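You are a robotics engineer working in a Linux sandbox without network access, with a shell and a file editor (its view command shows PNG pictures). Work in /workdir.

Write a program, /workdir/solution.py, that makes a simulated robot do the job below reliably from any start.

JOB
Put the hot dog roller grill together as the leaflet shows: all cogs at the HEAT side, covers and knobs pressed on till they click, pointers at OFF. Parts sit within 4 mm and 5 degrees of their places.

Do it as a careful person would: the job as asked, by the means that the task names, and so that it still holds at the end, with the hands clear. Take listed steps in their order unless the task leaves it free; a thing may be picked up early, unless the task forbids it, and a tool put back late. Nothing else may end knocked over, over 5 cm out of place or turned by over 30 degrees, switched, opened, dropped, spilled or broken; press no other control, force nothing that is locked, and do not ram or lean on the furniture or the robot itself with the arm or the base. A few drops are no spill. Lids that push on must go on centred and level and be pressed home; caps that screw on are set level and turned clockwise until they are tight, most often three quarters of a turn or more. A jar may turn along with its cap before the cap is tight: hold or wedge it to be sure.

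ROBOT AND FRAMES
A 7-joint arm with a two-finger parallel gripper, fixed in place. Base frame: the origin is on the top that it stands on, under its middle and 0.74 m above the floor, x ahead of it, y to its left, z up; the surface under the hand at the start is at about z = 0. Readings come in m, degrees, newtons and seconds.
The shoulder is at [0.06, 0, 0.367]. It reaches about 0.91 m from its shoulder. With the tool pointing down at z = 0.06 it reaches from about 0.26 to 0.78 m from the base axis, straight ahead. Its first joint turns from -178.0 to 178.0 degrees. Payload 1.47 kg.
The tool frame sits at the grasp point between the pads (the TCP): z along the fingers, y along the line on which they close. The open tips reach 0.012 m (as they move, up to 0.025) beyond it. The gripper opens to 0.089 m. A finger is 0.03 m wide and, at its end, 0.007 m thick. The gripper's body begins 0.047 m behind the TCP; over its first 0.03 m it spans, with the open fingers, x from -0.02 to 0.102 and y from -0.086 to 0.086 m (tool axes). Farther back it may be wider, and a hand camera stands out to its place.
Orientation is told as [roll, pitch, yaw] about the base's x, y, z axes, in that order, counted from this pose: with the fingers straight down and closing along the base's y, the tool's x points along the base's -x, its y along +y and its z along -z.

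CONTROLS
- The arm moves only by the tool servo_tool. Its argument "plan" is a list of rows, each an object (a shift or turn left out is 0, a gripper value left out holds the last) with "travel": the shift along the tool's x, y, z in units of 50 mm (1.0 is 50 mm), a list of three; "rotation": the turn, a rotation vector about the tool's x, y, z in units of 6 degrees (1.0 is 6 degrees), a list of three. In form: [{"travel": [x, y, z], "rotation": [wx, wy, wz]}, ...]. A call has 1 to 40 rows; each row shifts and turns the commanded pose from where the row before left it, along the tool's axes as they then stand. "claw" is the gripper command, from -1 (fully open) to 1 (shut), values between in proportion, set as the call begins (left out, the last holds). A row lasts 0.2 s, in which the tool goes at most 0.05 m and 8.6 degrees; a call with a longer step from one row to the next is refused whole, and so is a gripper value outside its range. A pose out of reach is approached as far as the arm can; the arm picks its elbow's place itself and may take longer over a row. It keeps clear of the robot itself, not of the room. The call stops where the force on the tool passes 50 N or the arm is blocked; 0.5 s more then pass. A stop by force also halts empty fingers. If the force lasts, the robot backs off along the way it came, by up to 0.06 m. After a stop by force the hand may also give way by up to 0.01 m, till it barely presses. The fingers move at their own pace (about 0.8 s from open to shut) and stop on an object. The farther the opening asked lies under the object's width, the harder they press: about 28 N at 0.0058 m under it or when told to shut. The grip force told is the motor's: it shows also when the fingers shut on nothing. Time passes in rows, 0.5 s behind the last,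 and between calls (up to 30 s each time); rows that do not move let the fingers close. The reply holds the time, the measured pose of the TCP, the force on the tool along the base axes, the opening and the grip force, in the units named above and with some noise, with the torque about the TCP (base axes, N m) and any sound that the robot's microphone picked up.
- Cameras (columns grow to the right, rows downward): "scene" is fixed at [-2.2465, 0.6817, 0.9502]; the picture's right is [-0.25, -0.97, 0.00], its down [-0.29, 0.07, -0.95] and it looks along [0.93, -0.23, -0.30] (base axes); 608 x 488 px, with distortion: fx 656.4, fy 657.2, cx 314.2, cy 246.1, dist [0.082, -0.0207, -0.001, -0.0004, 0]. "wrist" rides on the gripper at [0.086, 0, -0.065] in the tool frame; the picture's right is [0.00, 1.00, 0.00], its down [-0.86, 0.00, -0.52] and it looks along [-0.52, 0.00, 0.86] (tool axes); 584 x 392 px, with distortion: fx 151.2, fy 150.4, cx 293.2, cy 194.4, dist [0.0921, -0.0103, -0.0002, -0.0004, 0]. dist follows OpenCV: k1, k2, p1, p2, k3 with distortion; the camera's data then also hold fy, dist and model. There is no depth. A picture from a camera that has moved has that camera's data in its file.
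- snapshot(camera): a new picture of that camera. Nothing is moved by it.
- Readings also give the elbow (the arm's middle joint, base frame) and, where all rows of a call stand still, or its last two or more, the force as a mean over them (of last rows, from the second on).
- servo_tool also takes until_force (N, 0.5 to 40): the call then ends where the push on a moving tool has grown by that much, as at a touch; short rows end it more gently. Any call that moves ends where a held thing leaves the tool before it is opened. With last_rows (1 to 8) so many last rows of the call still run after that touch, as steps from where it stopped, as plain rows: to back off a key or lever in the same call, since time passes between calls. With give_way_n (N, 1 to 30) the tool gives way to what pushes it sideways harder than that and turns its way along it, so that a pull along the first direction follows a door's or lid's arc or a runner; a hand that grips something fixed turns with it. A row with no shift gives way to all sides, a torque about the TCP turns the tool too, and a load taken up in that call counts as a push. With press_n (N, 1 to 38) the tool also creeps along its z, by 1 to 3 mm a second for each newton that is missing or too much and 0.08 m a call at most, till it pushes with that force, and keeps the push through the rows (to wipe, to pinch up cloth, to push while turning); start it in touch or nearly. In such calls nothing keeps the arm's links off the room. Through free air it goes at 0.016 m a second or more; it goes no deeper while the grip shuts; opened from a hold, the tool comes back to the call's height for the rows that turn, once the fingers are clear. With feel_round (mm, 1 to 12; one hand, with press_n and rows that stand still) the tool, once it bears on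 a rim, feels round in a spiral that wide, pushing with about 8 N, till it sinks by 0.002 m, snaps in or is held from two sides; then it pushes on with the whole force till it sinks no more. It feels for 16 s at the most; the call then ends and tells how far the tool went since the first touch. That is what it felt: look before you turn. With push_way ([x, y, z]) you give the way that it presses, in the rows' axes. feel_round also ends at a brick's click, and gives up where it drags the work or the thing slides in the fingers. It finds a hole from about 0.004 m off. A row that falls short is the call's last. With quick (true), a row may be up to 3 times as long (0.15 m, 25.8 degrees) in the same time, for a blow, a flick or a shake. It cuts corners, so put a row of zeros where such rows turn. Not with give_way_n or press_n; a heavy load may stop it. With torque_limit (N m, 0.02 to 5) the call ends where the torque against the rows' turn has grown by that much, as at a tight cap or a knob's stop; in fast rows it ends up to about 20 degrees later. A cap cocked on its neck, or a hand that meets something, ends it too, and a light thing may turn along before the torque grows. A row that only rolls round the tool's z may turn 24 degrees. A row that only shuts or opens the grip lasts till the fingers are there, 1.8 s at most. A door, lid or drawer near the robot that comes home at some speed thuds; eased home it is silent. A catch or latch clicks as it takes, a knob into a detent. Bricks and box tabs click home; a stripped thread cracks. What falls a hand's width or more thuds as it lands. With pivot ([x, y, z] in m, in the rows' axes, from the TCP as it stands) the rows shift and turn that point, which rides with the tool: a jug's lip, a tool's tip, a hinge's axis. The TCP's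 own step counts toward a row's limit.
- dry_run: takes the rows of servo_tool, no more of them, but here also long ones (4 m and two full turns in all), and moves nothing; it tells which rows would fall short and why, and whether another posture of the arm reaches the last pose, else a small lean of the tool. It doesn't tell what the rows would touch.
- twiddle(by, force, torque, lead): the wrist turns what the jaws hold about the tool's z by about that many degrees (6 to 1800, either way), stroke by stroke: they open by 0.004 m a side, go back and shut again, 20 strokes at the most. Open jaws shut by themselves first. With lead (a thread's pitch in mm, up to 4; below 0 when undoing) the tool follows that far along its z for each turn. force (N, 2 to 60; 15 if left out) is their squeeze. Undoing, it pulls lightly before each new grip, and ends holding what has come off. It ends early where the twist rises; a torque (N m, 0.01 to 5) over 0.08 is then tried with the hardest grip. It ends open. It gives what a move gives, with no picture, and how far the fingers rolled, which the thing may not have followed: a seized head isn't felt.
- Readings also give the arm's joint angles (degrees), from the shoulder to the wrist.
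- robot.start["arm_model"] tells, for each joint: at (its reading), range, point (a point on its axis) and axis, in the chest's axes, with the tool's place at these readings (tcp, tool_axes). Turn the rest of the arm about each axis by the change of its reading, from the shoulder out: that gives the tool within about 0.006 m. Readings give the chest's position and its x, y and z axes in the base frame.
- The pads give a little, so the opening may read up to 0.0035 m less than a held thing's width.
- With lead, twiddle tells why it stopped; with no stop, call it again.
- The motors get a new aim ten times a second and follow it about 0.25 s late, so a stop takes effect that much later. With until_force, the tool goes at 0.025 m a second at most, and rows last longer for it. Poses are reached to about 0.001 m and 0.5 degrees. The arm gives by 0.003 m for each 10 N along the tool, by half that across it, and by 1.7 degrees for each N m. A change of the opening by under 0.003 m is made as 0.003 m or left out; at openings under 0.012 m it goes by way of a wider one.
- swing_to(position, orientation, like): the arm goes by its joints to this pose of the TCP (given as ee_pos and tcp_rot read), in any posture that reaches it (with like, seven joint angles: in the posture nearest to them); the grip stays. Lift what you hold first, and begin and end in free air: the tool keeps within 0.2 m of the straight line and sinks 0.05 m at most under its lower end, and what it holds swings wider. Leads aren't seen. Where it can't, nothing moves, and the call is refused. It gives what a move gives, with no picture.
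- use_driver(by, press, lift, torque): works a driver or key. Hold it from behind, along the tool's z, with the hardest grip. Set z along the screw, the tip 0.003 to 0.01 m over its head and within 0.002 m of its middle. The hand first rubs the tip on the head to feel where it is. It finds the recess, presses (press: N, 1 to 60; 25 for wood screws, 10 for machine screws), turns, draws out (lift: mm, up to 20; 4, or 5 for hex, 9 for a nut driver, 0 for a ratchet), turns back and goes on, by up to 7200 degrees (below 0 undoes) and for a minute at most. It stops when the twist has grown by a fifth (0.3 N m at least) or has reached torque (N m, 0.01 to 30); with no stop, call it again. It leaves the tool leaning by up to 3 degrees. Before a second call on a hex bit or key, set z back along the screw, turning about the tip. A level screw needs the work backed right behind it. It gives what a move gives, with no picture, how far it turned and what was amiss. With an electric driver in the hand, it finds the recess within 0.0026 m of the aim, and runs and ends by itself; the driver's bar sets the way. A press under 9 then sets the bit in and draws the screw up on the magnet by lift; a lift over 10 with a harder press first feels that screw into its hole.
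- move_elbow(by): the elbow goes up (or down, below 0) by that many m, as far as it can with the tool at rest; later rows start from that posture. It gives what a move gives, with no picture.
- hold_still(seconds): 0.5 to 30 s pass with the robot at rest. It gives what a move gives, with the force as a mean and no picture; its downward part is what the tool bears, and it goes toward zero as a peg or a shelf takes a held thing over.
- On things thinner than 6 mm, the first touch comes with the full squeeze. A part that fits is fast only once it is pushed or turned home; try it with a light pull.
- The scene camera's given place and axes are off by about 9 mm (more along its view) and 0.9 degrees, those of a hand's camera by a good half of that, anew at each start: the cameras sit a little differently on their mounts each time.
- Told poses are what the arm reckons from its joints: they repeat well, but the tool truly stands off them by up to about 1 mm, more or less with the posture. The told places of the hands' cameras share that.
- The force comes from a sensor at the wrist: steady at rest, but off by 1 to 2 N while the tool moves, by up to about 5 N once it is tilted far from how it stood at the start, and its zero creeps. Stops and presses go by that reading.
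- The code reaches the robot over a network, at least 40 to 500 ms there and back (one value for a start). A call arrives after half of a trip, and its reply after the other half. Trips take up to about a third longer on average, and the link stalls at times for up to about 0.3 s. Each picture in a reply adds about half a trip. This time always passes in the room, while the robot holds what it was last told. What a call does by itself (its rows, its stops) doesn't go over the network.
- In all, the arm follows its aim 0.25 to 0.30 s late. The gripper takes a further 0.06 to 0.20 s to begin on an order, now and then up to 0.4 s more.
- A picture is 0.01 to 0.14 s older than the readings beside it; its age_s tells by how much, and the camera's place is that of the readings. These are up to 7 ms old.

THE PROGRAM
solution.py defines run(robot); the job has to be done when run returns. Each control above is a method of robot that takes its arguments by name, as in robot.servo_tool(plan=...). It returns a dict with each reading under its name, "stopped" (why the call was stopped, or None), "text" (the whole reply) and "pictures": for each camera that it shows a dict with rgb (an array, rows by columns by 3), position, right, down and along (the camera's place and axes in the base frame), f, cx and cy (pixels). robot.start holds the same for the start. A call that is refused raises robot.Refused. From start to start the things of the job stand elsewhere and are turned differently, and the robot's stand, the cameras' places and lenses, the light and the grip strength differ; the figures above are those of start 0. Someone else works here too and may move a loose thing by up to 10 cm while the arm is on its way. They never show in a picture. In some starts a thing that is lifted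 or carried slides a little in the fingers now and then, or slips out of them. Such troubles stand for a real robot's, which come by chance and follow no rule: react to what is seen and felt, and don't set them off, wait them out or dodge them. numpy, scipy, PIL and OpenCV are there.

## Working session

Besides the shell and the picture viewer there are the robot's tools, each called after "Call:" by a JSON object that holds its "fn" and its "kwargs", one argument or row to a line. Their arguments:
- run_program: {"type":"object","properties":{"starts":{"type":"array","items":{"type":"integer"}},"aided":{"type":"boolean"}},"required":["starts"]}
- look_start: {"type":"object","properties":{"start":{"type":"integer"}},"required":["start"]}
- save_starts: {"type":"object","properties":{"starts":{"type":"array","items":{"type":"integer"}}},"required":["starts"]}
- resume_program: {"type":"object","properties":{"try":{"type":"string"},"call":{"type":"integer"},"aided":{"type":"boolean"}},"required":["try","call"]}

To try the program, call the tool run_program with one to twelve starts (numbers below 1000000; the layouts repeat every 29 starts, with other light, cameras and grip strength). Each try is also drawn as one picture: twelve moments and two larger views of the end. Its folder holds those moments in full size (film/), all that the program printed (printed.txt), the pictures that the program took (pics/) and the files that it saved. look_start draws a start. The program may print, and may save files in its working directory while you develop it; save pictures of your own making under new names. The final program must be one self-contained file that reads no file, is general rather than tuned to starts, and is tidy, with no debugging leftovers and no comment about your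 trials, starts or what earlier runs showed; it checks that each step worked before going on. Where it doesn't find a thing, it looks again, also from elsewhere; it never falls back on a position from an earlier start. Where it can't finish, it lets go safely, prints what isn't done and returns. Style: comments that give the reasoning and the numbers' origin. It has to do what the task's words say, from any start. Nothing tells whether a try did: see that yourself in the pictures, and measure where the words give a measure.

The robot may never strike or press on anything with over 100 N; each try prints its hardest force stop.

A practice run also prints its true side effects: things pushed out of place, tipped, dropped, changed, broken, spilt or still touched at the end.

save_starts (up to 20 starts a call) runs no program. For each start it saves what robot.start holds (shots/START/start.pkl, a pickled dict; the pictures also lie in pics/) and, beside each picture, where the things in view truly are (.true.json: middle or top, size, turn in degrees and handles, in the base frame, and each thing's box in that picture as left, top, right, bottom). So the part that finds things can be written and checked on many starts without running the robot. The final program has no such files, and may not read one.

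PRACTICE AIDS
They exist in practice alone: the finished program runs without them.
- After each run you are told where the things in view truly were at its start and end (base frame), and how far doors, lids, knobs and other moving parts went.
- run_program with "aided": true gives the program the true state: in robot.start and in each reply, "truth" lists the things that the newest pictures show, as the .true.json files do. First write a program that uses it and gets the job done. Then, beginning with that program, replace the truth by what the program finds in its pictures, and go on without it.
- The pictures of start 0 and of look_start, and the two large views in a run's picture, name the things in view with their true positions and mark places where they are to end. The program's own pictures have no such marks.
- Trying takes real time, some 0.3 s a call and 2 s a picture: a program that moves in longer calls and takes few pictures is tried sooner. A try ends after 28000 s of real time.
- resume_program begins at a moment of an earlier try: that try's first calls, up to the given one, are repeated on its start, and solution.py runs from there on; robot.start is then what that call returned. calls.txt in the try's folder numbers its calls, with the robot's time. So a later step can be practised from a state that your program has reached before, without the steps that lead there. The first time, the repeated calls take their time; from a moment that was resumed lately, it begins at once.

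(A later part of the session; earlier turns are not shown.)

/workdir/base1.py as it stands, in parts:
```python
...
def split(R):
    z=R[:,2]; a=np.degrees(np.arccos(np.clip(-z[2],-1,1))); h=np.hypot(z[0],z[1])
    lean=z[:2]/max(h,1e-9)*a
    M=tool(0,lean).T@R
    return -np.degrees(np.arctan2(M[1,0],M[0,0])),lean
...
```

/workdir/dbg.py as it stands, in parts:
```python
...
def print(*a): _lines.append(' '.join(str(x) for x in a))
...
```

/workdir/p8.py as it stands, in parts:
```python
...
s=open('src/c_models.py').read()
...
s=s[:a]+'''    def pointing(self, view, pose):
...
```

View /workdir/runs/053_start256/film.png

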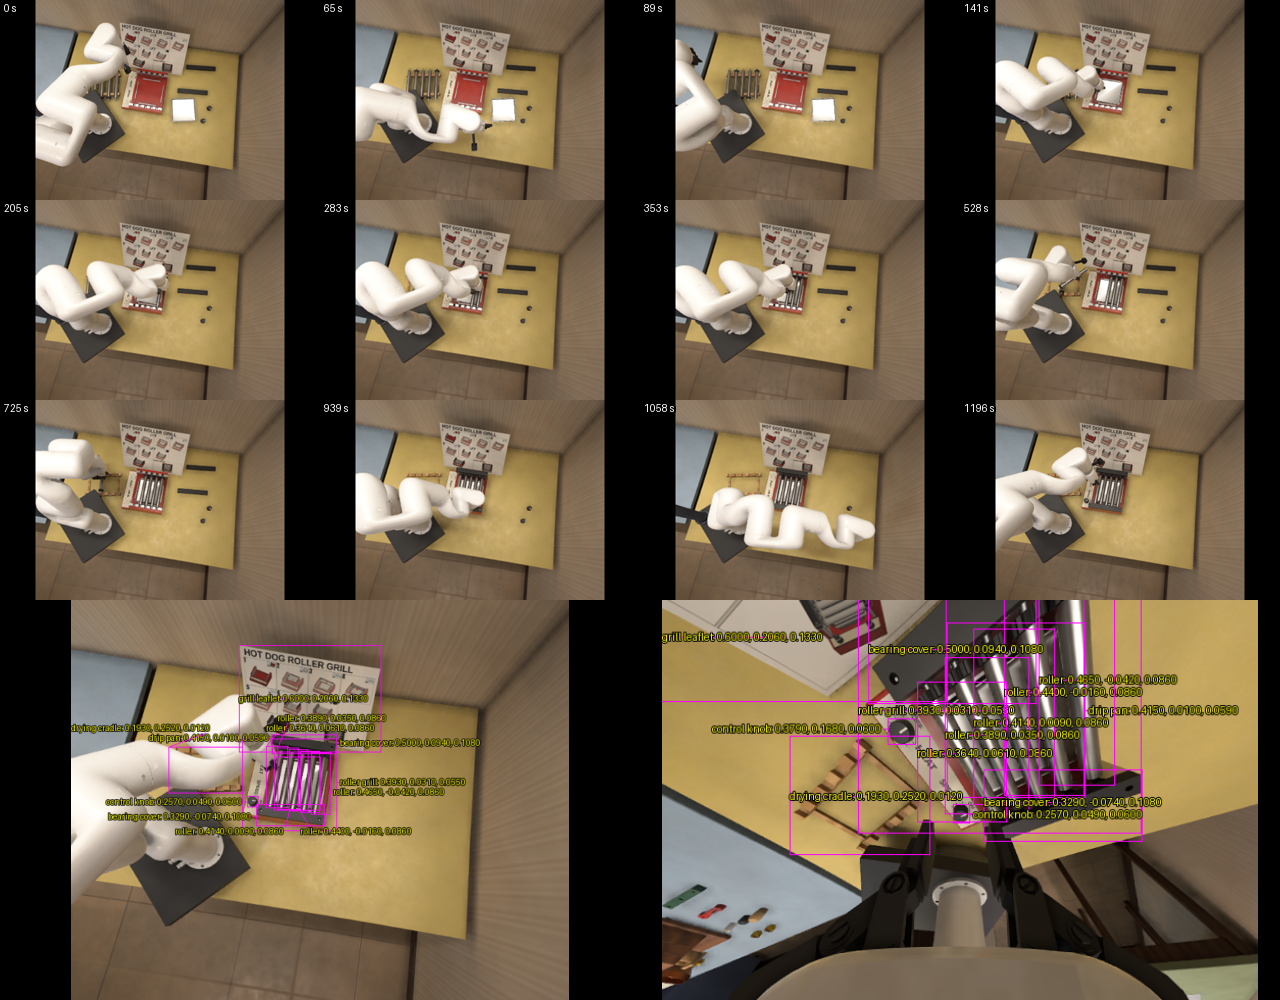

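```bash
cd /workdir && cat > chk.py <<'E'
"""End states as told by run_program: grill | pan | 5 rollers | cover knob cover knob (x y z yaw in mm, deg)."""
import sys, numpy as np
for line in sys.stdin:
    if not line.strip(): continue
    name, rest = line.split(':')
    it = [np.array(s.split(), float) for s in rest.split(';')]
    g = it[0]; a = np.radians(g[3]); R = np.array([[np.cos(a), np.sin(a)], [-np.sin(a), np.cos(a)]])
    goals = {'pan': [(0, 30, 59)], 'roller': [(0, y, 86) for y in (102, 66, 30, -6, -42)],
             'cover': [(s * 120, 30, 108) for s in (-1, 1)], 'knob': [(s * 85, -108, 60) for s in (-1, 1)]}
    sym = {'pan': 90, 'roller': 360, 'cover': 180, 'knob': 360}
    wd = wa = wz = 0; used = set()
    for k, p in zip(['pan'] + ['roller'] * 5 + ['cover', 'knob'] * 2, it[1:]):
        q = np.r_[R @ (p[:2] - g[:2]), p[2]]
        t = min(goals[k], key=lambda t: np.linalg.norm(q - t)); used.add((k, t))
        wd = max(wd, np.linalg.norm(q - t)); wz = max(wz, abs(q[2] - t[2]))
        wa = max(wa, abs((p[3] - g[3] + sym[k] / 2) % sym[k] - sym[k] / 2))
    print(name, 'places', len(used), 'worst mm %.1f' % wd, 'worst dz', wz, 'worst deg', wa, 'OK' if len(used) == 10 and wd < 4 and wa < 5 and wz < 1 else 'BAD')
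E
python3 chk.py <<'E'
256: 393 31 55 -136; 415 10 59 45; 440 -16 86 -136; 414 9 86 -136; 364 61 86 -135; 389 35 86 -136; 465 -42 86 -136; 500 94 108 45; 379 168 60 -135; 329 -74 108 44; 257 49 60 -134
257: 391 18 55 -43; 412 40 59 -133; 461 93 86 -43; 363 -13 86 -43; 388 13 86 -43; 412 40 86 -43; 438 65 86 -43; 324 122 108 -43; 256 -3 60 -41; 500 -42 108 137; 380 -119 60 -43
258: 276 -190 55 -84; 307 -187 59 6; 377 -178 86 -84; 270 -191 86 -84; 306 -187 86 -84; 342 -182 86 -84; 234 -196 86 -84; 293 -67 108 96; 159 -117 60 -83; 319 -306 108 96; 178 -286 60 -84
259: 277 -200 55 -92; 307 -202 59 -91; 379 -204 86 -92; 343 -203 86 -92; 307 -202 86 -92; 271 -200 86 -92; 235 -199 86 -92; 311 -81 108 88; 172 -112 60 -91; 303 -321 108 88; 166 -282 60 -92
260: 278 -262 55 -91; 308 -263 59 -1; 380 -265 86 -91; 272 -263 86 -91; 309 -263 86 -91; 344 -264 86 -91; 235 -262 86 -91; 311 -143 108 89; 172 -174 60 -92; 305 -383 108 89; 168 -344 60 -90
261: 408 31 55 -42; 428 53 59 138; 477 107 86 -42; 406 26 86 -42; 429 53 86 -42; 453 80 86 -42; 381 -1 86 -42; 339 134 108 138; 273 8 60 -42; 518 -27 108 138; 399 -106 60 -43
262: 270 -220 55 -86; 300 -218 59 -86; 229 -222 86 -86; 372 -214 86 -86; 336 -215 86 -86; 301 -219 86 -86; 264 -221 86 -86; 292 -98 108 94; 157 -142 60 -86; 308 -337 108 94; 168 -311 60 -86
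263: 450 -18 55 -50; 474 2 59 130; 528 48 86 -50; 447 -23 86 -50; 419 -45 86 -50; 473 2 86 -50; 502 24 86 -50; 396 93 108 130; 313 -23 60 -50; 550 -90 108 -50; 423 -153 60 -49
264: 264 -270 55 -94; 294 -272 59 86; 366 -279 86 -94; 330 -276 86 -94; 294 -273 86 -94; 258 -271 86 -94; 222 -268 86 -94; 303 -153 108 86; 162 -177 60 -96; 285 -392 108 86; 150 -347 60 -95
265: 284 113 55 -95; 315 111 59 85; 314 109 86 -95; 242 115 86 -95; 279 112 86 -95; 350 106 86 -95; 386 103 86 -95; 303 -10 108 85; 169 38 60 -95; 325 229 108 -95; 184 207 60 -96
266: 310 -96 55 -87; 340 -95 59 -87; 304 -96 86 -87; 268 -97 86 -87; 341 -95 86 -87; 376 -92 86 -87; 412 -92 86 -87; 346 -214 108 93; 198 -16 60 -87; 334 26 108 93; 206 -186 60 -87
267: 286 23 55 -84; 315 25 59 -84; 387 35 86 -84; 352 29 86 -84; 316 26 86 -84; 281 22 86 -84; 244 18 86 -83; 329 -93 108 97; 169 95 60 -83; 302 146 108 96; 188 -74 60 -84
E
```

```text
256 places 10 worst mm 1.5 worst dz 0 worst deg 2.0 OK
257 places 10 worst mm 2.4 worst dz 0 worst deg 2.0 OK
258 places 10 worst mm 1.6 worst dz 0 worst deg 1.0 OK
259 places 10 worst mm 1.0 worst dz 0 worst deg 1.0 OK
260 places 10 worst mm 1.2 worst dz 0 worst deg 1.0 OK
261 places 10 worst mm 2.1 worst dz 0 worst deg 1.0 OK
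262 places 10 worst mm 1.5 worst dz 0 worst deg 0 OK
263 places 10 worst mm 2.0 worst dz 0 worst deg 1.0 OK
264 places 10 worst mm 1.9 worst dz 0 worst deg 2.0 OK
265 places 10 worst mm 1.8 worst dz 0 worst deg 1.0 OK
266 places 10 worst mm 1.3 worst dz 0 worst deg 0 OK
267 places 10 worst mm 1.4 worst dz 0 worst deg 1.0 OK
```

Call:
{"fn": "run_program", "kwargs": {
  "starts": [268,269,270,271,272,273,274,275,276,277,278,279],
  "aided": false
}}

```text
start 268: the program ran to its end; ended at 818 s after 418 calls; force stops 1, the hardest at 50 N; side effects: none; picture: runs/054_start268/film.png
truly, at the start (base frame, m): roller grill middle [0.295, -0.256, 0.055], turned -90.0 degrees; drip pan middle [0.129, -0.566, 0.009], turned -93.0 degrees; roller middle [0.212, 0.147, 0.024], turned 29.0 degrees; roller middle [0.236, 0.105, 0.024], turned -151.0 degrees; roller middle [0.258, 0.065, 0.024], turned 29.0 degrees; roller middle [0.281, 0.024, 0.024], turned 29.0 degrees; roller middle [0.305, -0.018, 0.024], turned -151.0 degrees; bearing cover middle [0.33, -0.571, 0.008], turned 3.0 degrees; control knob middle [0.27, -0.61, 0.01], turned 3.0 degrees; bearing cover middle [0.554, -0.615, 0.008], turned -40.0 degrees; control knob middle [0.259, -0.677, 0.01], turned 9.0 degrees; grill leaflet middle [0.588, -0.236, 0.133], turned -91.0 degrees; drying cradle middle [0.258, 0.065, 0.012], turned -61.0 degrees
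truly, at the end (base frame, m): roller grill middle [0.295, -0.256, 0.055], turned -90.0 degrees; drip pan middle [0.325, -0.256, 0.059], turned -90.0 degrees; roller middle [0.397, -0.257, 0.086], turned -90.0 degrees; roller middle [0.253, -0.257, 0.086], turned -90.0 degrees; roller middle [0.289, -0.256, 0.086], turned -90.0 degrees; roller middle [0.361, -0.256, 0.086], turned -90.0 degrees; roller middle [0.325, -0.257, 0.086], turned -90.0 degrees; bearing cover middle [0.325, -0.136, 0.108], turned 90.0 degrees; control knob middle [0.187, -0.17, 0.06], turned -90.0 degrees; bearing cover middle [0.324, -0.375, 0.108], turned 90.0 degrees; control knob middle [0.186, -0.34, 0.06], turned -91.0 degrees; grill leaflet middle [0.588, -0.236, 0.133], turned -91.0 degrees
Trouble with the bearing cover: it slipped out of the fingers.

start 269: the program ran to its end; ended at 823 s after 408 calls; force stops 0; side effects: none; picture: runs/054_start269/film.png
truly, at the start (base frame, m): roller grill middle [0.302, -0.177, 0.055], turned -92.0 degrees; drip pan middle [0.176, -0.446, 0.009], turned -91.0 degrees; roller middle [0.264, 0.229, 0.024], turned 21.0 degrees; roller middle [0.282, 0.184, 0.024], turned -159.0 degrees; roller middle [0.298, 0.141, 0.024], turned 21.0 degrees; roller middle [0.316, 0.097, 0.024], turned 21.0 degrees; roller middle [0.333, 0.053, 0.024], turned -159.0 degrees; bearing cover middle [0.316, -0.451, 0.008], turned 12.0 degrees; control knob middle [0.374, -0.686, 0.01], turned 94.0 degrees; bearing cover middle [0.496, -0.494, 0.008], turned 69.0 degrees; control knob middle [0.204, -0.588, 0.01], turned 9.0 degrees
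truly, at the end (base frame, m): roller grill middle [0.302, -0.177, 0.055], turned -92.0 degrees; drip pan middle [0.332, -0.178, 0.059], turned -91.0 degrees; roller middle [0.261, -0.176, 0.086], turned -91.0 degrees; roller middle [0.404, -0.181, 0.086], turned -92.0 degrees; roller middle [0.333, -0.178, 0.086], turned -92.0 degrees; roller middle [0.369, -0.178, 0.086], turned -92.0 degrees; roller middle [0.297, -0.178, 0.086], turned -92.0 degrees; bearing cover middle [0.336, -0.058, 0.108], turned 89.0 degrees; control knob middle [0.192, -0.259, 0.06], turned -92.0 degrees; bearing cover middle [0.329, -0.298, 0.108], turned 88.0 degrees; control knob middle [0.197, -0.089, 0.06], turned -92.0 degrees; grill leaflet middle [0.568, -0.165, 0.133], turned -90.0 degrees
Trouble with the roller: it is not to be seen.

start 270: the program ran to its end; ended at 802 s after 420 calls; force stops 0; side effects: none; picture: runs/054_start270/film.png
truly, at the start (base frame, m): roller grill middle [0.266, -0.125, 0.055], turned -90.0 degrees; drip pan middle [0.118, -0.439, 0.009], turned 95.0 degrees; roller middle [0.292, 0.258, 0.024], turned -11.0 degrees; roller middle [0.282, 0.211, 0.024], turned 169.0 degrees; roller middle [0.274, 0.166, 0.024], turned -11.0 degrees; roller middle [0.265, 0.119, 0.024], turned -11.0 degrees; roller middle [0.255, 0.072, 0.024], turned 169.0 degrees; bearing cover middle [0.336, -0.392, 0.008], turned -160.0 degrees; control knob middle [0.221, -0.612, 0.01], turned 157.0 degrees; bearing cover middle [0.451, -0.505, 0.008], turned -167.0 degrees; control knob middle [0.355, -0.636, 0.01], turned -30.0 degrees; grill leaflet middle [0.537, -0.132, 0.133], turned -92.0 degrees
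truly, at the end (base frame, m): roller grill middle [0.266, -0.125, 0.055], turned -90.0 degrees; drip pan middle [0.295, -0.125, 0.059], turned 90.0 degrees; roller middle [0.368, -0.125, 0.086], turned -90.0 degrees; roller middle [0.332, -0.125, 0.086], turned -90.0 degrees; roller middle [0.296, -0.125, 0.086], turned -90.0 degrees; roller middle [0.259, -0.125, 0.086], turned -90.0 degrees; roller middle [0.224, -0.126, 0.086], turned -90.0 degrees; bearing cover middle [0.295, -0.005, 0.108], turned -90.0 degrees; control knob middle [0.158, -0.21, 0.06], turned -90.0 degrees; bearing cover middle [0.296, -0.245, 0.108], turned -90.0 degrees; control knob middle [0.157, -0.04, 0.06], turned -91.0 degrees; grill leaflet middle [0.537, -0.132, 0.133], turned -92.0 degrees
Trouble with the bearing cover: it is not where it was seen.

start 271: the program ran to its end; ended at 747 s after 377 calls; force stops 0; side effects: none; picture: runs/054_start271/film.png
truly, at the start (base frame, m): roller grill middle [0.42, 0.023, 0.055], turned -41.0 degrees; drip pan middle [0.436, -0.306, 0.009], turned 137.0 degrees; roller middle [0.166, 0.321, 0.024], turned 34.0 degrees; roller middle [0.193, 0.28, 0.024], turned -146.0 degrees; roller middle [0.218, 0.242, 0.024], turned 34.0 degrees; roller middle [0.244, 0.203, 0.024], turned 34.0 degrees; roller middle [0.271, 0.163, 0.024], turned -146.0 degrees; bearing cover middle [0.688, -0.139, 0.008], turned 52.0 degrees; control knob middle [0.626, -0.254, 0.01], turned 140.0 degrees; bearing cover middle [0.841, -0.1, 0.008], turned -173.0 degrees; control knob middle [0.676, -0.311, 0.01], turned -118.0 degrees; grill leaflet middle [0.578, 0.242, 0.133], turned -42.0 degrees; drying cradle middle [0.219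, 0.242, 0.012], turned -56.0 degrees
truly, at the end (base frame, m): roller grill middle [0.42, 0.023, 0.055], turned -41.0 degrees; drip pan middle [0.441, 0.045, 0.059], turned 139.0 degrees; roller middle [0.489, 0.099, 0.086], turned -41.0 degrees; roller middle [0.417, 0.018, 0.086], turned -41.0 degrees; roller middle [0.441, 0.045, 0.086], turned -41.0 degrees; roller middle [0.465, 0.073, 0.086], turned -41.0 degrees; roller middle [0.393, -0.009, 0.086], turned -42.0 degrees; bearing cover middle [0.35, 0.125, 0.108], turned 138.0 degrees; control knob middle [0.413, -0.114, 0.06], turned -41.0 degrees; bearing cover middle [0.53, -0.034, 0.108], turned 138.0 degrees; control knob middle [0.285, -0.002, 0.06], turned -41.0 degrees; grill leaflet middle [0.578, 0.242, 0.133], turned -42.0 degrees

start 272: the program ran to its end; ended at 835 s after 431 calls; force stops 0; side effects: none; picture: runs/054_start272/film.png
truly, at the start (base frame, m): roller grill middle [0.458, 0.009, 0.055], turned -131.0 degrees; drip pan middle [0.21, -0.136, 0.009], turned 19.0 degrees; roller middle [0.74, 0.298, 0.024], turned -51.0 degrees; roller middle [0.703, 0.267, 0.024], turned 129.0 degrees; roller middle [0.667, 0.238, 0.024], turned -51.0 degrees; roller middle [0.631, 0.208, 0.024], turned -51.0 degrees; roller middle [0.593, 0.178, 0.024], turned 129.0 degrees; bearing cover middle [0.305, -0.254, 0.008], turned -46.0 degrees; control knob middle [0.069, -0.32, 0.01], turned -119.0 degrees; bearing cover middle [0.353, -0.285, 0.008], turned -50.0 degrees; control knob middle [0.224, -0.432, 0.01], turned -133.0 degrees; grill leaflet middle [0.645, -0.192, 0.133], turned -135.0 degrees
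truly, at the end (base frame, m): roller grill middle [0.458, 0.009, 0.055], turned -131.0 degrees; drip pan middle [0.481, -0.01, 0.059], turned 49.0 degrees; roller middle [0.426, 0.037, 0.086], turned -131.0 degrees; roller middle [0.453, 0.013, 0.086], turned -131.0 degrees; roller middle [0.48, -0.011, 0.086], turned -131.0 degrees; roller middle [0.507, -0.035, 0.086], turned -131.0 degrees; roller middle [0.534, -0.059, 0.086], turned -131.0 degrees; bearing cover middle [0.401, -0.1, 0.108], turned -131.0 degrees; control knob middle [0.32, 0.017, 0.06], turned -130.0 degrees; bearing cover middle [0.559, 0.079, 0.108], turned -131.0 degrees; control knob middle [0.433, 0.145, 0.06], turned -131.0 degrees; grill leaflet middle [0.645, -0.192, 0.133], turned -135.0 degrees; drying cradle middle [0.67, 0.241, 0.012], turned -140.0 degrees
Trouble with the roller: it slipped out of the fingers.

start 273: the program ran to its end; ended at 657 s after 386 calls; force stops 0; side effects: none; picture: runs/054_start273/film.png
truly, at the start (base frame, m): roller grill middle [0.28, 0.117, 0.055], turned -91.0 degrees; drip pan middle [0.2, -0.135, 0.009], turned 97.0 degrees; roller middle [0.226, 0.512, 0.024], turned 8.0 degrees; roller middle [0.233, 0.464, 0.024], turned -172.0 degrees; roller middle [0.239, 0.419, 0.024], turned 8.0 degrees; roller middle [0.246, 0.372, 0.024], turned 8.0 degrees; roller middle [0.253, 0.325, 0.024], turned -172.0 degrees; bearing cover middle [0.367, -0.14, 0.008], turned -17.0 degrees; bearing cover middle [0.54, -0.243, 0.008], turned 93.0 degrees; control knob middle [0.285, -0.297, 0.01], turned -163.0 degrees; grill leaflet middle [0.559, 0.241, 0.133], turned -90.0 degrees; drying cradle middle [0.24, 0.418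, 0.012], turned -82.0 degrees
truly, at the end (base frame, m): roller grill middle [0.28, 0.117, 0.055], turned -91.0 degrees; drip pan middle [0.31, 0.118, 0.059], turned 178.0 degrees; roller middle [0.382, 0.116, 0.086], turned -91.0 degrees; roller middle [0.346, 0.115, 0.086], turned -91.0 degrees; roller middle [0.31, 0.117, 0.086], turned -91.0 degrees; roller middle [0.274, 0.119, 0.086], turned -91.0 degrees; roller middle [0.237, 0.118, 0.086], turned -91.0 degrees; bearing cover middle [0.307, -0.003, 0.108], turned 89.0 degrees; control knob middle [0.17, 0.035, 0.06], turned -93.0 degrees; bearing cover middle [0.313, 0.237, 0.108], turned 89.0 degrees; control knob middle [0.174, 0.205, 0.06], turned -89.0 degrees; grill leaflet middle [0.559, 0.241, 0.133], turned -90.0 degrees; drying cradle middle [0.24, 0.42, 0.012], turned -82.0 degrees

start 274: the program ran to its end; ended at 783 s after 419 calls; force stops 0; side effects: none; picture: runs/054_start274/film.png
truly, at the start (base frame, m): roller grill middle [0.317, 0.138, 0.055], turned -94.0 degrees; drip pan middle [0.202, -0.17, 0.009], turned -104.0 degrees; roller middle [0.194, 0.519, 0.024], turned 7.0 degrees; roller middle [0.199, 0.471, 0.024], turned -173.0 degrees; roller middle [0.205, 0.426, 0.024], turned 7.0 degrees; roller middle [0.21, 0.379, 0.024], turned 7.0 degrees; roller middle [0.216, 0.331, 0.024], turned -173.0 degrees; bearing cover middle [0.421, -0.196, 0.008], turned 14.0 degrees; control knob middle [0.208, -0.329, 0.01], turned -147.0 degrees; bearing cover middle [0.536, -0.189, 0.008], turned -167.0 degrees; control knob middle [0.277, -0.323, 0.01], turned 119.0 degrees; grill leaflet middle [0.582, 0.159, 0.133], turned -89.0 degrees; drying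 cradle middle [0.205, 0.425, 0.012], turned -83.0 degrees
truly, at the end (base frame, m): roller grill middle [0.317, 0.138, 0.055], turned -94.0 degrees; drip pan middle [0.347, 0.137, 0.059], turned 87.0 degrees; roller middle [0.419, 0.131, 0.086], turned -94.0 degrees; roller middle [0.384, 0.134, 0.086], turned -94.0 degrees; roller middle [0.347, 0.136, 0.086], turned -94.0 degrees; roller middle [0.311, 0.138, 0.086], turned -94.0 degrees; roller middle [0.276, 0.141, 0.086], turned -94.0 degrees; bearing cover middle [0.355, 0.256, 0.108], turned 86.0 degrees; control knob middle [0.204, 0.06, 0.06], turned -94.0 degrees; bearing cover middle [0.34, 0.017, 0.108], turned -94.0 degrees; control knob middle [0.215, 0.23, 0.06], turned -94.0 degrees; grill leaflet middle [0.582, 0.159, 0.133], turned -89.0 degrees; drying cradle middle [0.206, 0.423, 0.012], turned -84.0 degrees
Trouble with the control knob: it is not to be seen.

start 275: the program ran to its end; ended at 752 s after 421 calls; force stops 0; side effects: none; picture: runs/054_start275/film.png
truly, at the start (base frame, m): roller grill middle [0.299, 0.235, 0.055], turned -88.0 degrees; drip pan middle [0.213, -0.033, 0.009], turned -88.0 degrees; roller middle [0.201, 0.637, 0.024], turned 19.0 degrees; roller middle [0.217, 0.591, 0.024], turned -161.0 degrees; roller middle [0.232, 0.548, 0.024], turned 19.0 degrees; roller middle [0.247, 0.503, 0.024], turned 19.0 degrees; roller middle [0.262, 0.458, 0.024], turned -161.0 degrees; bearing cover middle [0.387, -0.087, 0.008], turned -173.0 degrees; control knob middle [0.246, -0.16, 0.01], turned -155.0 degrees; bearing cover middle [0.451, -0.078, 0.008], turned -3.0 degrees; grill leaflet middle [0.596, 0.191, 0.133], turned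 -88.0 degrees
truly, at the end (base frame, m): roller grill middle [0.299, 0.235, 0.055], turned -88.0 degrees; drip pan middle [0.329, 0.236, 0.059], turned 92.0 degrees; roller middle [0.365, 0.238, 0.086], turned -88.0 degrees; roller middle [0.329, 0.236, 0.086], turned -88.0 degrees; roller middle [0.293, 0.234, 0.086], turned -88.0 degrees; roller middle [0.256, 0.233, 0.086], turned -88.0 degrees; roller middle [0.401, 0.238, 0.086], turned -88.0 degrees; bearing cover middle [0.324, 0.356, 0.108], turned -88.0 degrees; control knob middle [0.188, 0.316, 0.06], turned -87.0 degrees; bearing cover middle [0.333, 0.117, 0.108], turned 92.0 degrees; control knob middle [0.194, 0.147, 0.06], turned -88.0 degrees; grill leaflet middle [0.596, 0.191, 0.133], turned -88.0 degrees; drying cradle middle [0.233, 0.542, 0.012], turned -71.0 degrees
Trouble with the roller: it slipped out of the fingers.

start 276: the program ran to its end; ended at 644 s after 372 calls; force stops 0; side effects: none; picture: runs/054_start276/film.png
truly, at the start (base frame, m): roller grill middle [0.33, 0.226, 0.055], turned -90.0 degrees; drip pan middle [0.244, -0.051, 0.009], turned 67.0 degrees; roller middle [0.207, 0.633, 0.024], turned 30.0 degrees; roller middle [0.231, 0.591, 0.024], turned -150.0 degrees; roller middle [0.254, 0.551, 0.024], turned 30.0 degrees; roller middle [0.277, 0.51, 0.024], turned 30.0 degrees; roller middle [0.301, 0.469, 0.024], turned -150.0 degrees; bearing cover middle [0.387, -0.046, 0.008], turned 1.0 degrees; control knob middle [0.191, -0.222, 0.01], turned -21.0 degrees; bearing cover middle [0.495, -0.179, 0.008], turned 175.0 degrees; control knob middle [0.389, -0.216, 0.01], turned -9.0 degrees; grill leaflet middle [0.589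, 0.204, 0.133], turned -89.0 degrees; drying cradle middle [0.254, 0.551, 0.012], turned -60.0 degrees
truly, at the end (base frame, m): roller grill middle [0.33, 0.226, 0.055], turned -90.0 degrees; drip pan middle [0.36, 0.227, 0.059], turned 90.0 degrees; roller middle [0.359, 0.226, 0.086], turned -90.0 degrees; roller middle [0.324, 0.226, 0.086], turned -90.0 degrees; roller middle [0.288, 0.226, 0.086], turned -90.0 degrees; roller middle [0.395, 0.226, 0.086], turned -90.0 degrees; roller middle [0.432, 0.227, 0.086], turned -90.0 degrees; bearing cover middle [0.36, 0.106, 0.108], turned 90.0 degrees; control knob middle [0.222, 0.141, 0.06], turned -90.0 degrees; bearing cover middle [0.359, 0.346, 0.108], turned -90.0 degrees; control knob middle [0.221, 0.311, 0.06], turned -90.0 degrees; grill leaflet middle [0.589, 0.204, 0.133], turned -89.0 degrees; drying cradle middle [0.254, 0.55, 0.012], turned -60.0 degrees

start 277: the program ran to its end; ended at 658 s after 364 calls; force stops 0; side effects: none; picture: runs/054_start277/film.png
truly, at the start (base frame, m): roller grill middle [0.28, 0.256, 0.055], turned -94.0 degrees; drip pan middle [0.22, 0.01, 0.009], turned -90.0 degrees; roller middle [0.268, 0.68, 0.024], turned -23.0 degrees; roller middle [0.25, 0.636, 0.024], turned 157.0 degrees; roller middle [0.232, 0.594, 0.024], turned -23.0 degrees; roller middle [0.214, 0.55, 0.024], turned -23.0 degrees; roller middle [0.195, 0.506, 0.024], turned 157.0 degrees; bearing cover middle [0.355, -0.058, 0.008], turned -8.0 degrees; bearing cover middle [0.412, -0.015, 0.008], turned 0.0 degrees; control knob middle [0.275, -0.155, 0.01], turned -102.0 degrees; grill leaflet middle [0.542, 0.27, 0.133], turned -90.0 degrees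; drying cradle middle [0.232, 0.593, 0.012], turned -113.0 degrees
truly, at the end (base frame, m): roller grill middle [0.28, 0.256, 0.055], turned -94.0 degrees; drip pan middle [0.31, 0.255, 0.059], turned 86.0 degrees; roller middle [0.238, 0.259, 0.086], turned -94.0 degrees; roller middle [0.274, 0.256, 0.086], turned -94.0 degrees; roller middle [0.309, 0.253, 0.086], turned -94.0 degrees; roller middle [0.345, 0.252, 0.086], turned -94.0 degrees; roller middle [0.382, 0.249, 0.086], turned -94.0 degrees; bearing cover middle [0.317, 0.374, 0.108], turned 86.0 degrees; control knob middle [0.166, 0.178, 0.06], turned -94.0 degrees; bearing cover middle [0.302, 0.135, 0.108], turned 86.0 degrees; control knob middle [0.177, 0.348, 0.06], turned -94.0 degrees; grill leaflet middle [0.542, 0.27, 0.133], turned -90.0 degrees; drying cradle middle [0.231, 0.593, 0.012], turned -113.0 degrees

start 278: the program ran to its end; ended at 770 s after 432 calls; force stops 0; side effects: none; picture: runs/054_start278/film.png
truly, at the start (base frame, m): roller grill middle [0.32, 0.034, 0.055], turned -94.0 degrees; drip pan middle [0.178, -0.25, 0.009], turned -86.0 degrees; roller middle [0.239, 0.415, 0.024], turned -3.0 degrees; roller middle [0.237, 0.367, 0.024], turned 177.0 degrees; roller middle [0.234, 0.321, 0.024], turned -3.0 degrees; roller middle [0.232, 0.274, 0.024], turned -3.0 degrees; roller middle [0.229, 0.226, 0.024], turned 177.0 degrees; bearing cover middle [0.397, -0.297, 0.008], turned -7.0 degrees; control knob middle [0.041, -0.311, 0.01], turned -56.0 degrees; bearing cover middle [0.462, -0.265, 0.008], turned 0.0 degrees; grill leaflet middle [0.597, 0.011, 0.133], turned -89.0 degrees; drying cradle middle [0.234, 0.321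, 0.012], turned -93.0 degrees
truly, at the end (base frame, m): roller grill middle [0.32, 0.034, 0.055], turned -94.0 degrees; drip pan middle [0.351, 0.033, 0.059], turned -94.0 degrees; roller middle [0.423, 0.028, 0.086], turned -94.0 degrees; roller middle [0.386, 0.029, 0.086], turned -94.0 degrees; roller middle [0.35, 0.032, 0.086], turned -94.0 degrees; roller middle [0.315, 0.034, 0.086], turned -94.0 degrees; roller middle [0.279, 0.037, 0.086], turned -94.0 degrees; bearing cover middle [0.359, 0.152, 0.108], turned 86.0 degrees; control knob middle [0.207, -0.043, 0.06], turned -93.0 degrees; bearing cover middle [0.342, -0.088, 0.108], turned 86.0 degrees; control knob middle [0.218, 0.126, 0.06], turned -94.0 degrees; grill leaflet middle [0.597, 0.011, 0.133], turned -89.0 degrees

start 279: the program ran to its end; ended at 1226 s after 612 calls; force stops 0; side effects: none; picture: runs/054_start279/film.png
truly, at the start (base frame, m): roller grill middle [0.304, 0.214, 0.055], turned -93.0 degrees; drip pan middle [0.237, -0.081, 0.009], turned -107.0 degrees; roller middle [0.263, 0.627, 0.024], turned -19.0 degrees; roller middle [0.248, 0.581, 0.024], turned 161.0 degrees; roller middle [0.233, 0.538, 0.024], turned -19.0 degrees; roller middle [0.218, 0.493, 0.024], turned -19.0 degrees; roller middle [0.202, 0.448, 0.024], turned 161.0 degrees; bearing cover middle [0.393, -0.06, 0.008], turned -6.0 degrees; bearing cover middle [0.489, -0.101, 0.008], turned -4.0 degrees; control knob middle [0.25, -0.252, 0.01], turned -103.0 degrees; drying cradle middle [0.233, 0.537, 0.012], turned -109.0 degrees
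truly, at the end (base frame, m): roller grill middle [0.304, 0.214, 0.055], turned -93.0 degrees; drip pan middle [0.334, 0.212, 0.059], turned -3.0 degrees; roller middle [0.406, 0.209, 0.086], turned -93.0 degrees; roller middle [0.262, 0.216, 0.086], turned -93.0 degrees; roller middle [0.298, 0.214, 0.086], turned -93.0 degrees; roller middle [0.334, 0.212, 0.086], turned -93.0 degrees; roller middle [0.371, 0.21, 0.086], turned -93.0 degrees; bearing cover middle [0.328, 0.093, 0.108], turned 87.0 degrees; control knob middle [0.192, 0.135, 0.06], turned -93.0 degrees; bearing cover middle [0.34, 0.333, 0.108], turned 87.0 degrees; control knob middle [0.201, 0.305, 0.06], turned -92.0 degrees; grill leaflet middle [0.581, 0.264, 0.133], turned -90.0 degrees; drying cradle middle [0.233, 0.539, 0.012], turned -108.0 degrees
Trouble with the drip pan: it slipped out of the fingers.
Trouble with the roller: it slipped out of the fingers.
Trouble with the bearing cover: it slipped out of the fingers.
Trouble with the bearing cover: it slipped out of the fingers.
Trouble with the control knob: it slipped out of the fingers.
```

```bash
cd /workdir && python3 chk.py <<'E'
268: 295 -256 55 -90; 325 -256 59 -90; 397 -257 86 -90; 253 -257 86 -90; 289 -256 86 -90; 361 -256 86 -90; 325 -257 86 -90; 325 -136 108 90; 187 -170 60 -90; 324 -375 108 90; 186 -340 60 -91
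269: 302 -177 55 -92; 332 -178 59 -91; 261 -176 86 -91; 404 -181 86 -92; 333 -178 86 -92; 369 -178 86 -92; 297 -178 86 -92; 336 -58 108 89; 192 -259 60 -92; 329 -298 108 88; 197 -89 60 -92
270: 266 -125 55 -90; 295 -125 59 90; 368 -125 86 -90; 332 -125 86 -90; 296 -125 86 -90; 259 -125 86 -90; 224 -126 86 -90; 295 -5 108 -90; 158 -210 60 -90; 296 -245 108 -90; 157 -40 60 -91
271: 420 23 55 -41; 441 45 59 139; 489 99 86 -41; 417 18 86 -41; 441 45 86 -41; 465 73 86 -41; 393 -9 86 -42; 350 125 108 138; 413 -114 60 -41; 530 -34 108 138; 285 -2 60 -41
272: 458 9 55 -131; 481 -10 59 49; 426 37 86 -131; 453 13 86 -131; 480 -11 86 -131; 507 -35 86 -131; 534 -59 86 -131; 401 -100 108 -131; 320 17 60 -130; 559 79 108 -131; 433 145 60 -131
273: 280 117 55 -91; 310 118 59 178; 382 116 86 -91; 346 115 86 -91; 310 117 86 -91; 274 119 86 -91; 237 118 86 -91; 307 -3 108 89; 170 35 60 -93; 313 237 108 89; 174 205 60 -89
274: 317 138 55 -94; 347 137 59 87; 419 131 86 -94; 384 134 86 -94; 347 136 86 -94; 311 138 86 -94; 276 141 86 -94; 355 256 108 86; 204 60 60 -94; 340 17 108 -94; 215 230 60 -94
275: 299 235 55 -88; 329 236 59 92; 365 238 86 -88; 329 236 86 -88; 293 234 86 -88; 256 233 86 -88; 401 238 86 -88; 324 356 108 -88; 188 316 60 -87; 333 117 108 92; 194 147 60 -88
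276: 330 226 55 -90; 360 227 59 90; 359 226 86 -90; 324 226 86 -90; 288 226 86 -90; 395 226 86 -90; 432 227 86 -90; 360 106 108 90; 222 141 60 -90; 359 346 108 -90; 221 311 60 -90
277: 280 256 55 -94; 310 255 59 86; 238 259 86 -94; 274 256 86 -94; 309 253 86 -94; 345 252 86 -94; 382 249 86 -94; 317 374 108 86; 166 178 60 -94; 302 135 108 86; 177 348 60 -94
278: 320 34 55 -94; 351 33 59 -94; 423 28 86 -94; 386 29 86 -94; 350 32 86 -94; 315 34 86 -94; 279 37 86 -94; 359 152 108 86; 207 -43 60 -93; 342 -88 108 86; 218 126 60 -94
279: 304 214 55 -93; 334 212 59 -3; 406 209 86 -93; 262 216 86 -93; 298 214 86 -93; 334 212 86 -93; 371 210 86 -93; 328 93 108 87; 192 135 60 -93; 340 333 108 87; 201 305 60 -92
E
grep -n -i "stop" runs/054_start268/calls.txt | head; wc -l runs/054_start268/calls.txt
```

```text
268 places 10 worst mm 1.4 worst dz 0 worst deg 1.0 OK
269 places 10 worst mm 1.7 worst dz 0 worst deg 1.0 OK
270 places 10 worst mm 1.0 worst dz 0 worst deg 1.0 OK
271 places 10 worst mm 2.3 worst dz 0 worst deg 1.0 OK
272 places 10 worst mm 1.5 worst dz 0 worst deg 1.0 OK
273 places 10 worst mm 1.9 worst dz 0 worst deg 2.0 OK
274 places 10 worst mm 1.7 worst dz 0 worst deg 1.0 OK
275 places 10 worst mm 1.2 worst dz 0 worst deg 1.0 OK
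276 places 10 worst mm 1.0 worst dz 0 worst deg 0 OK
277 places 10 worst mm 1.4 worst dz 0 worst deg 0 OK
278 places 10 worst mm 1.7 worst dz 0 worst deg 1.0 OK
279 places 10 worst mm 1.2 worst dz 0 worst deg 1.0 OK
418 runs/054_start268/calls.txt
```

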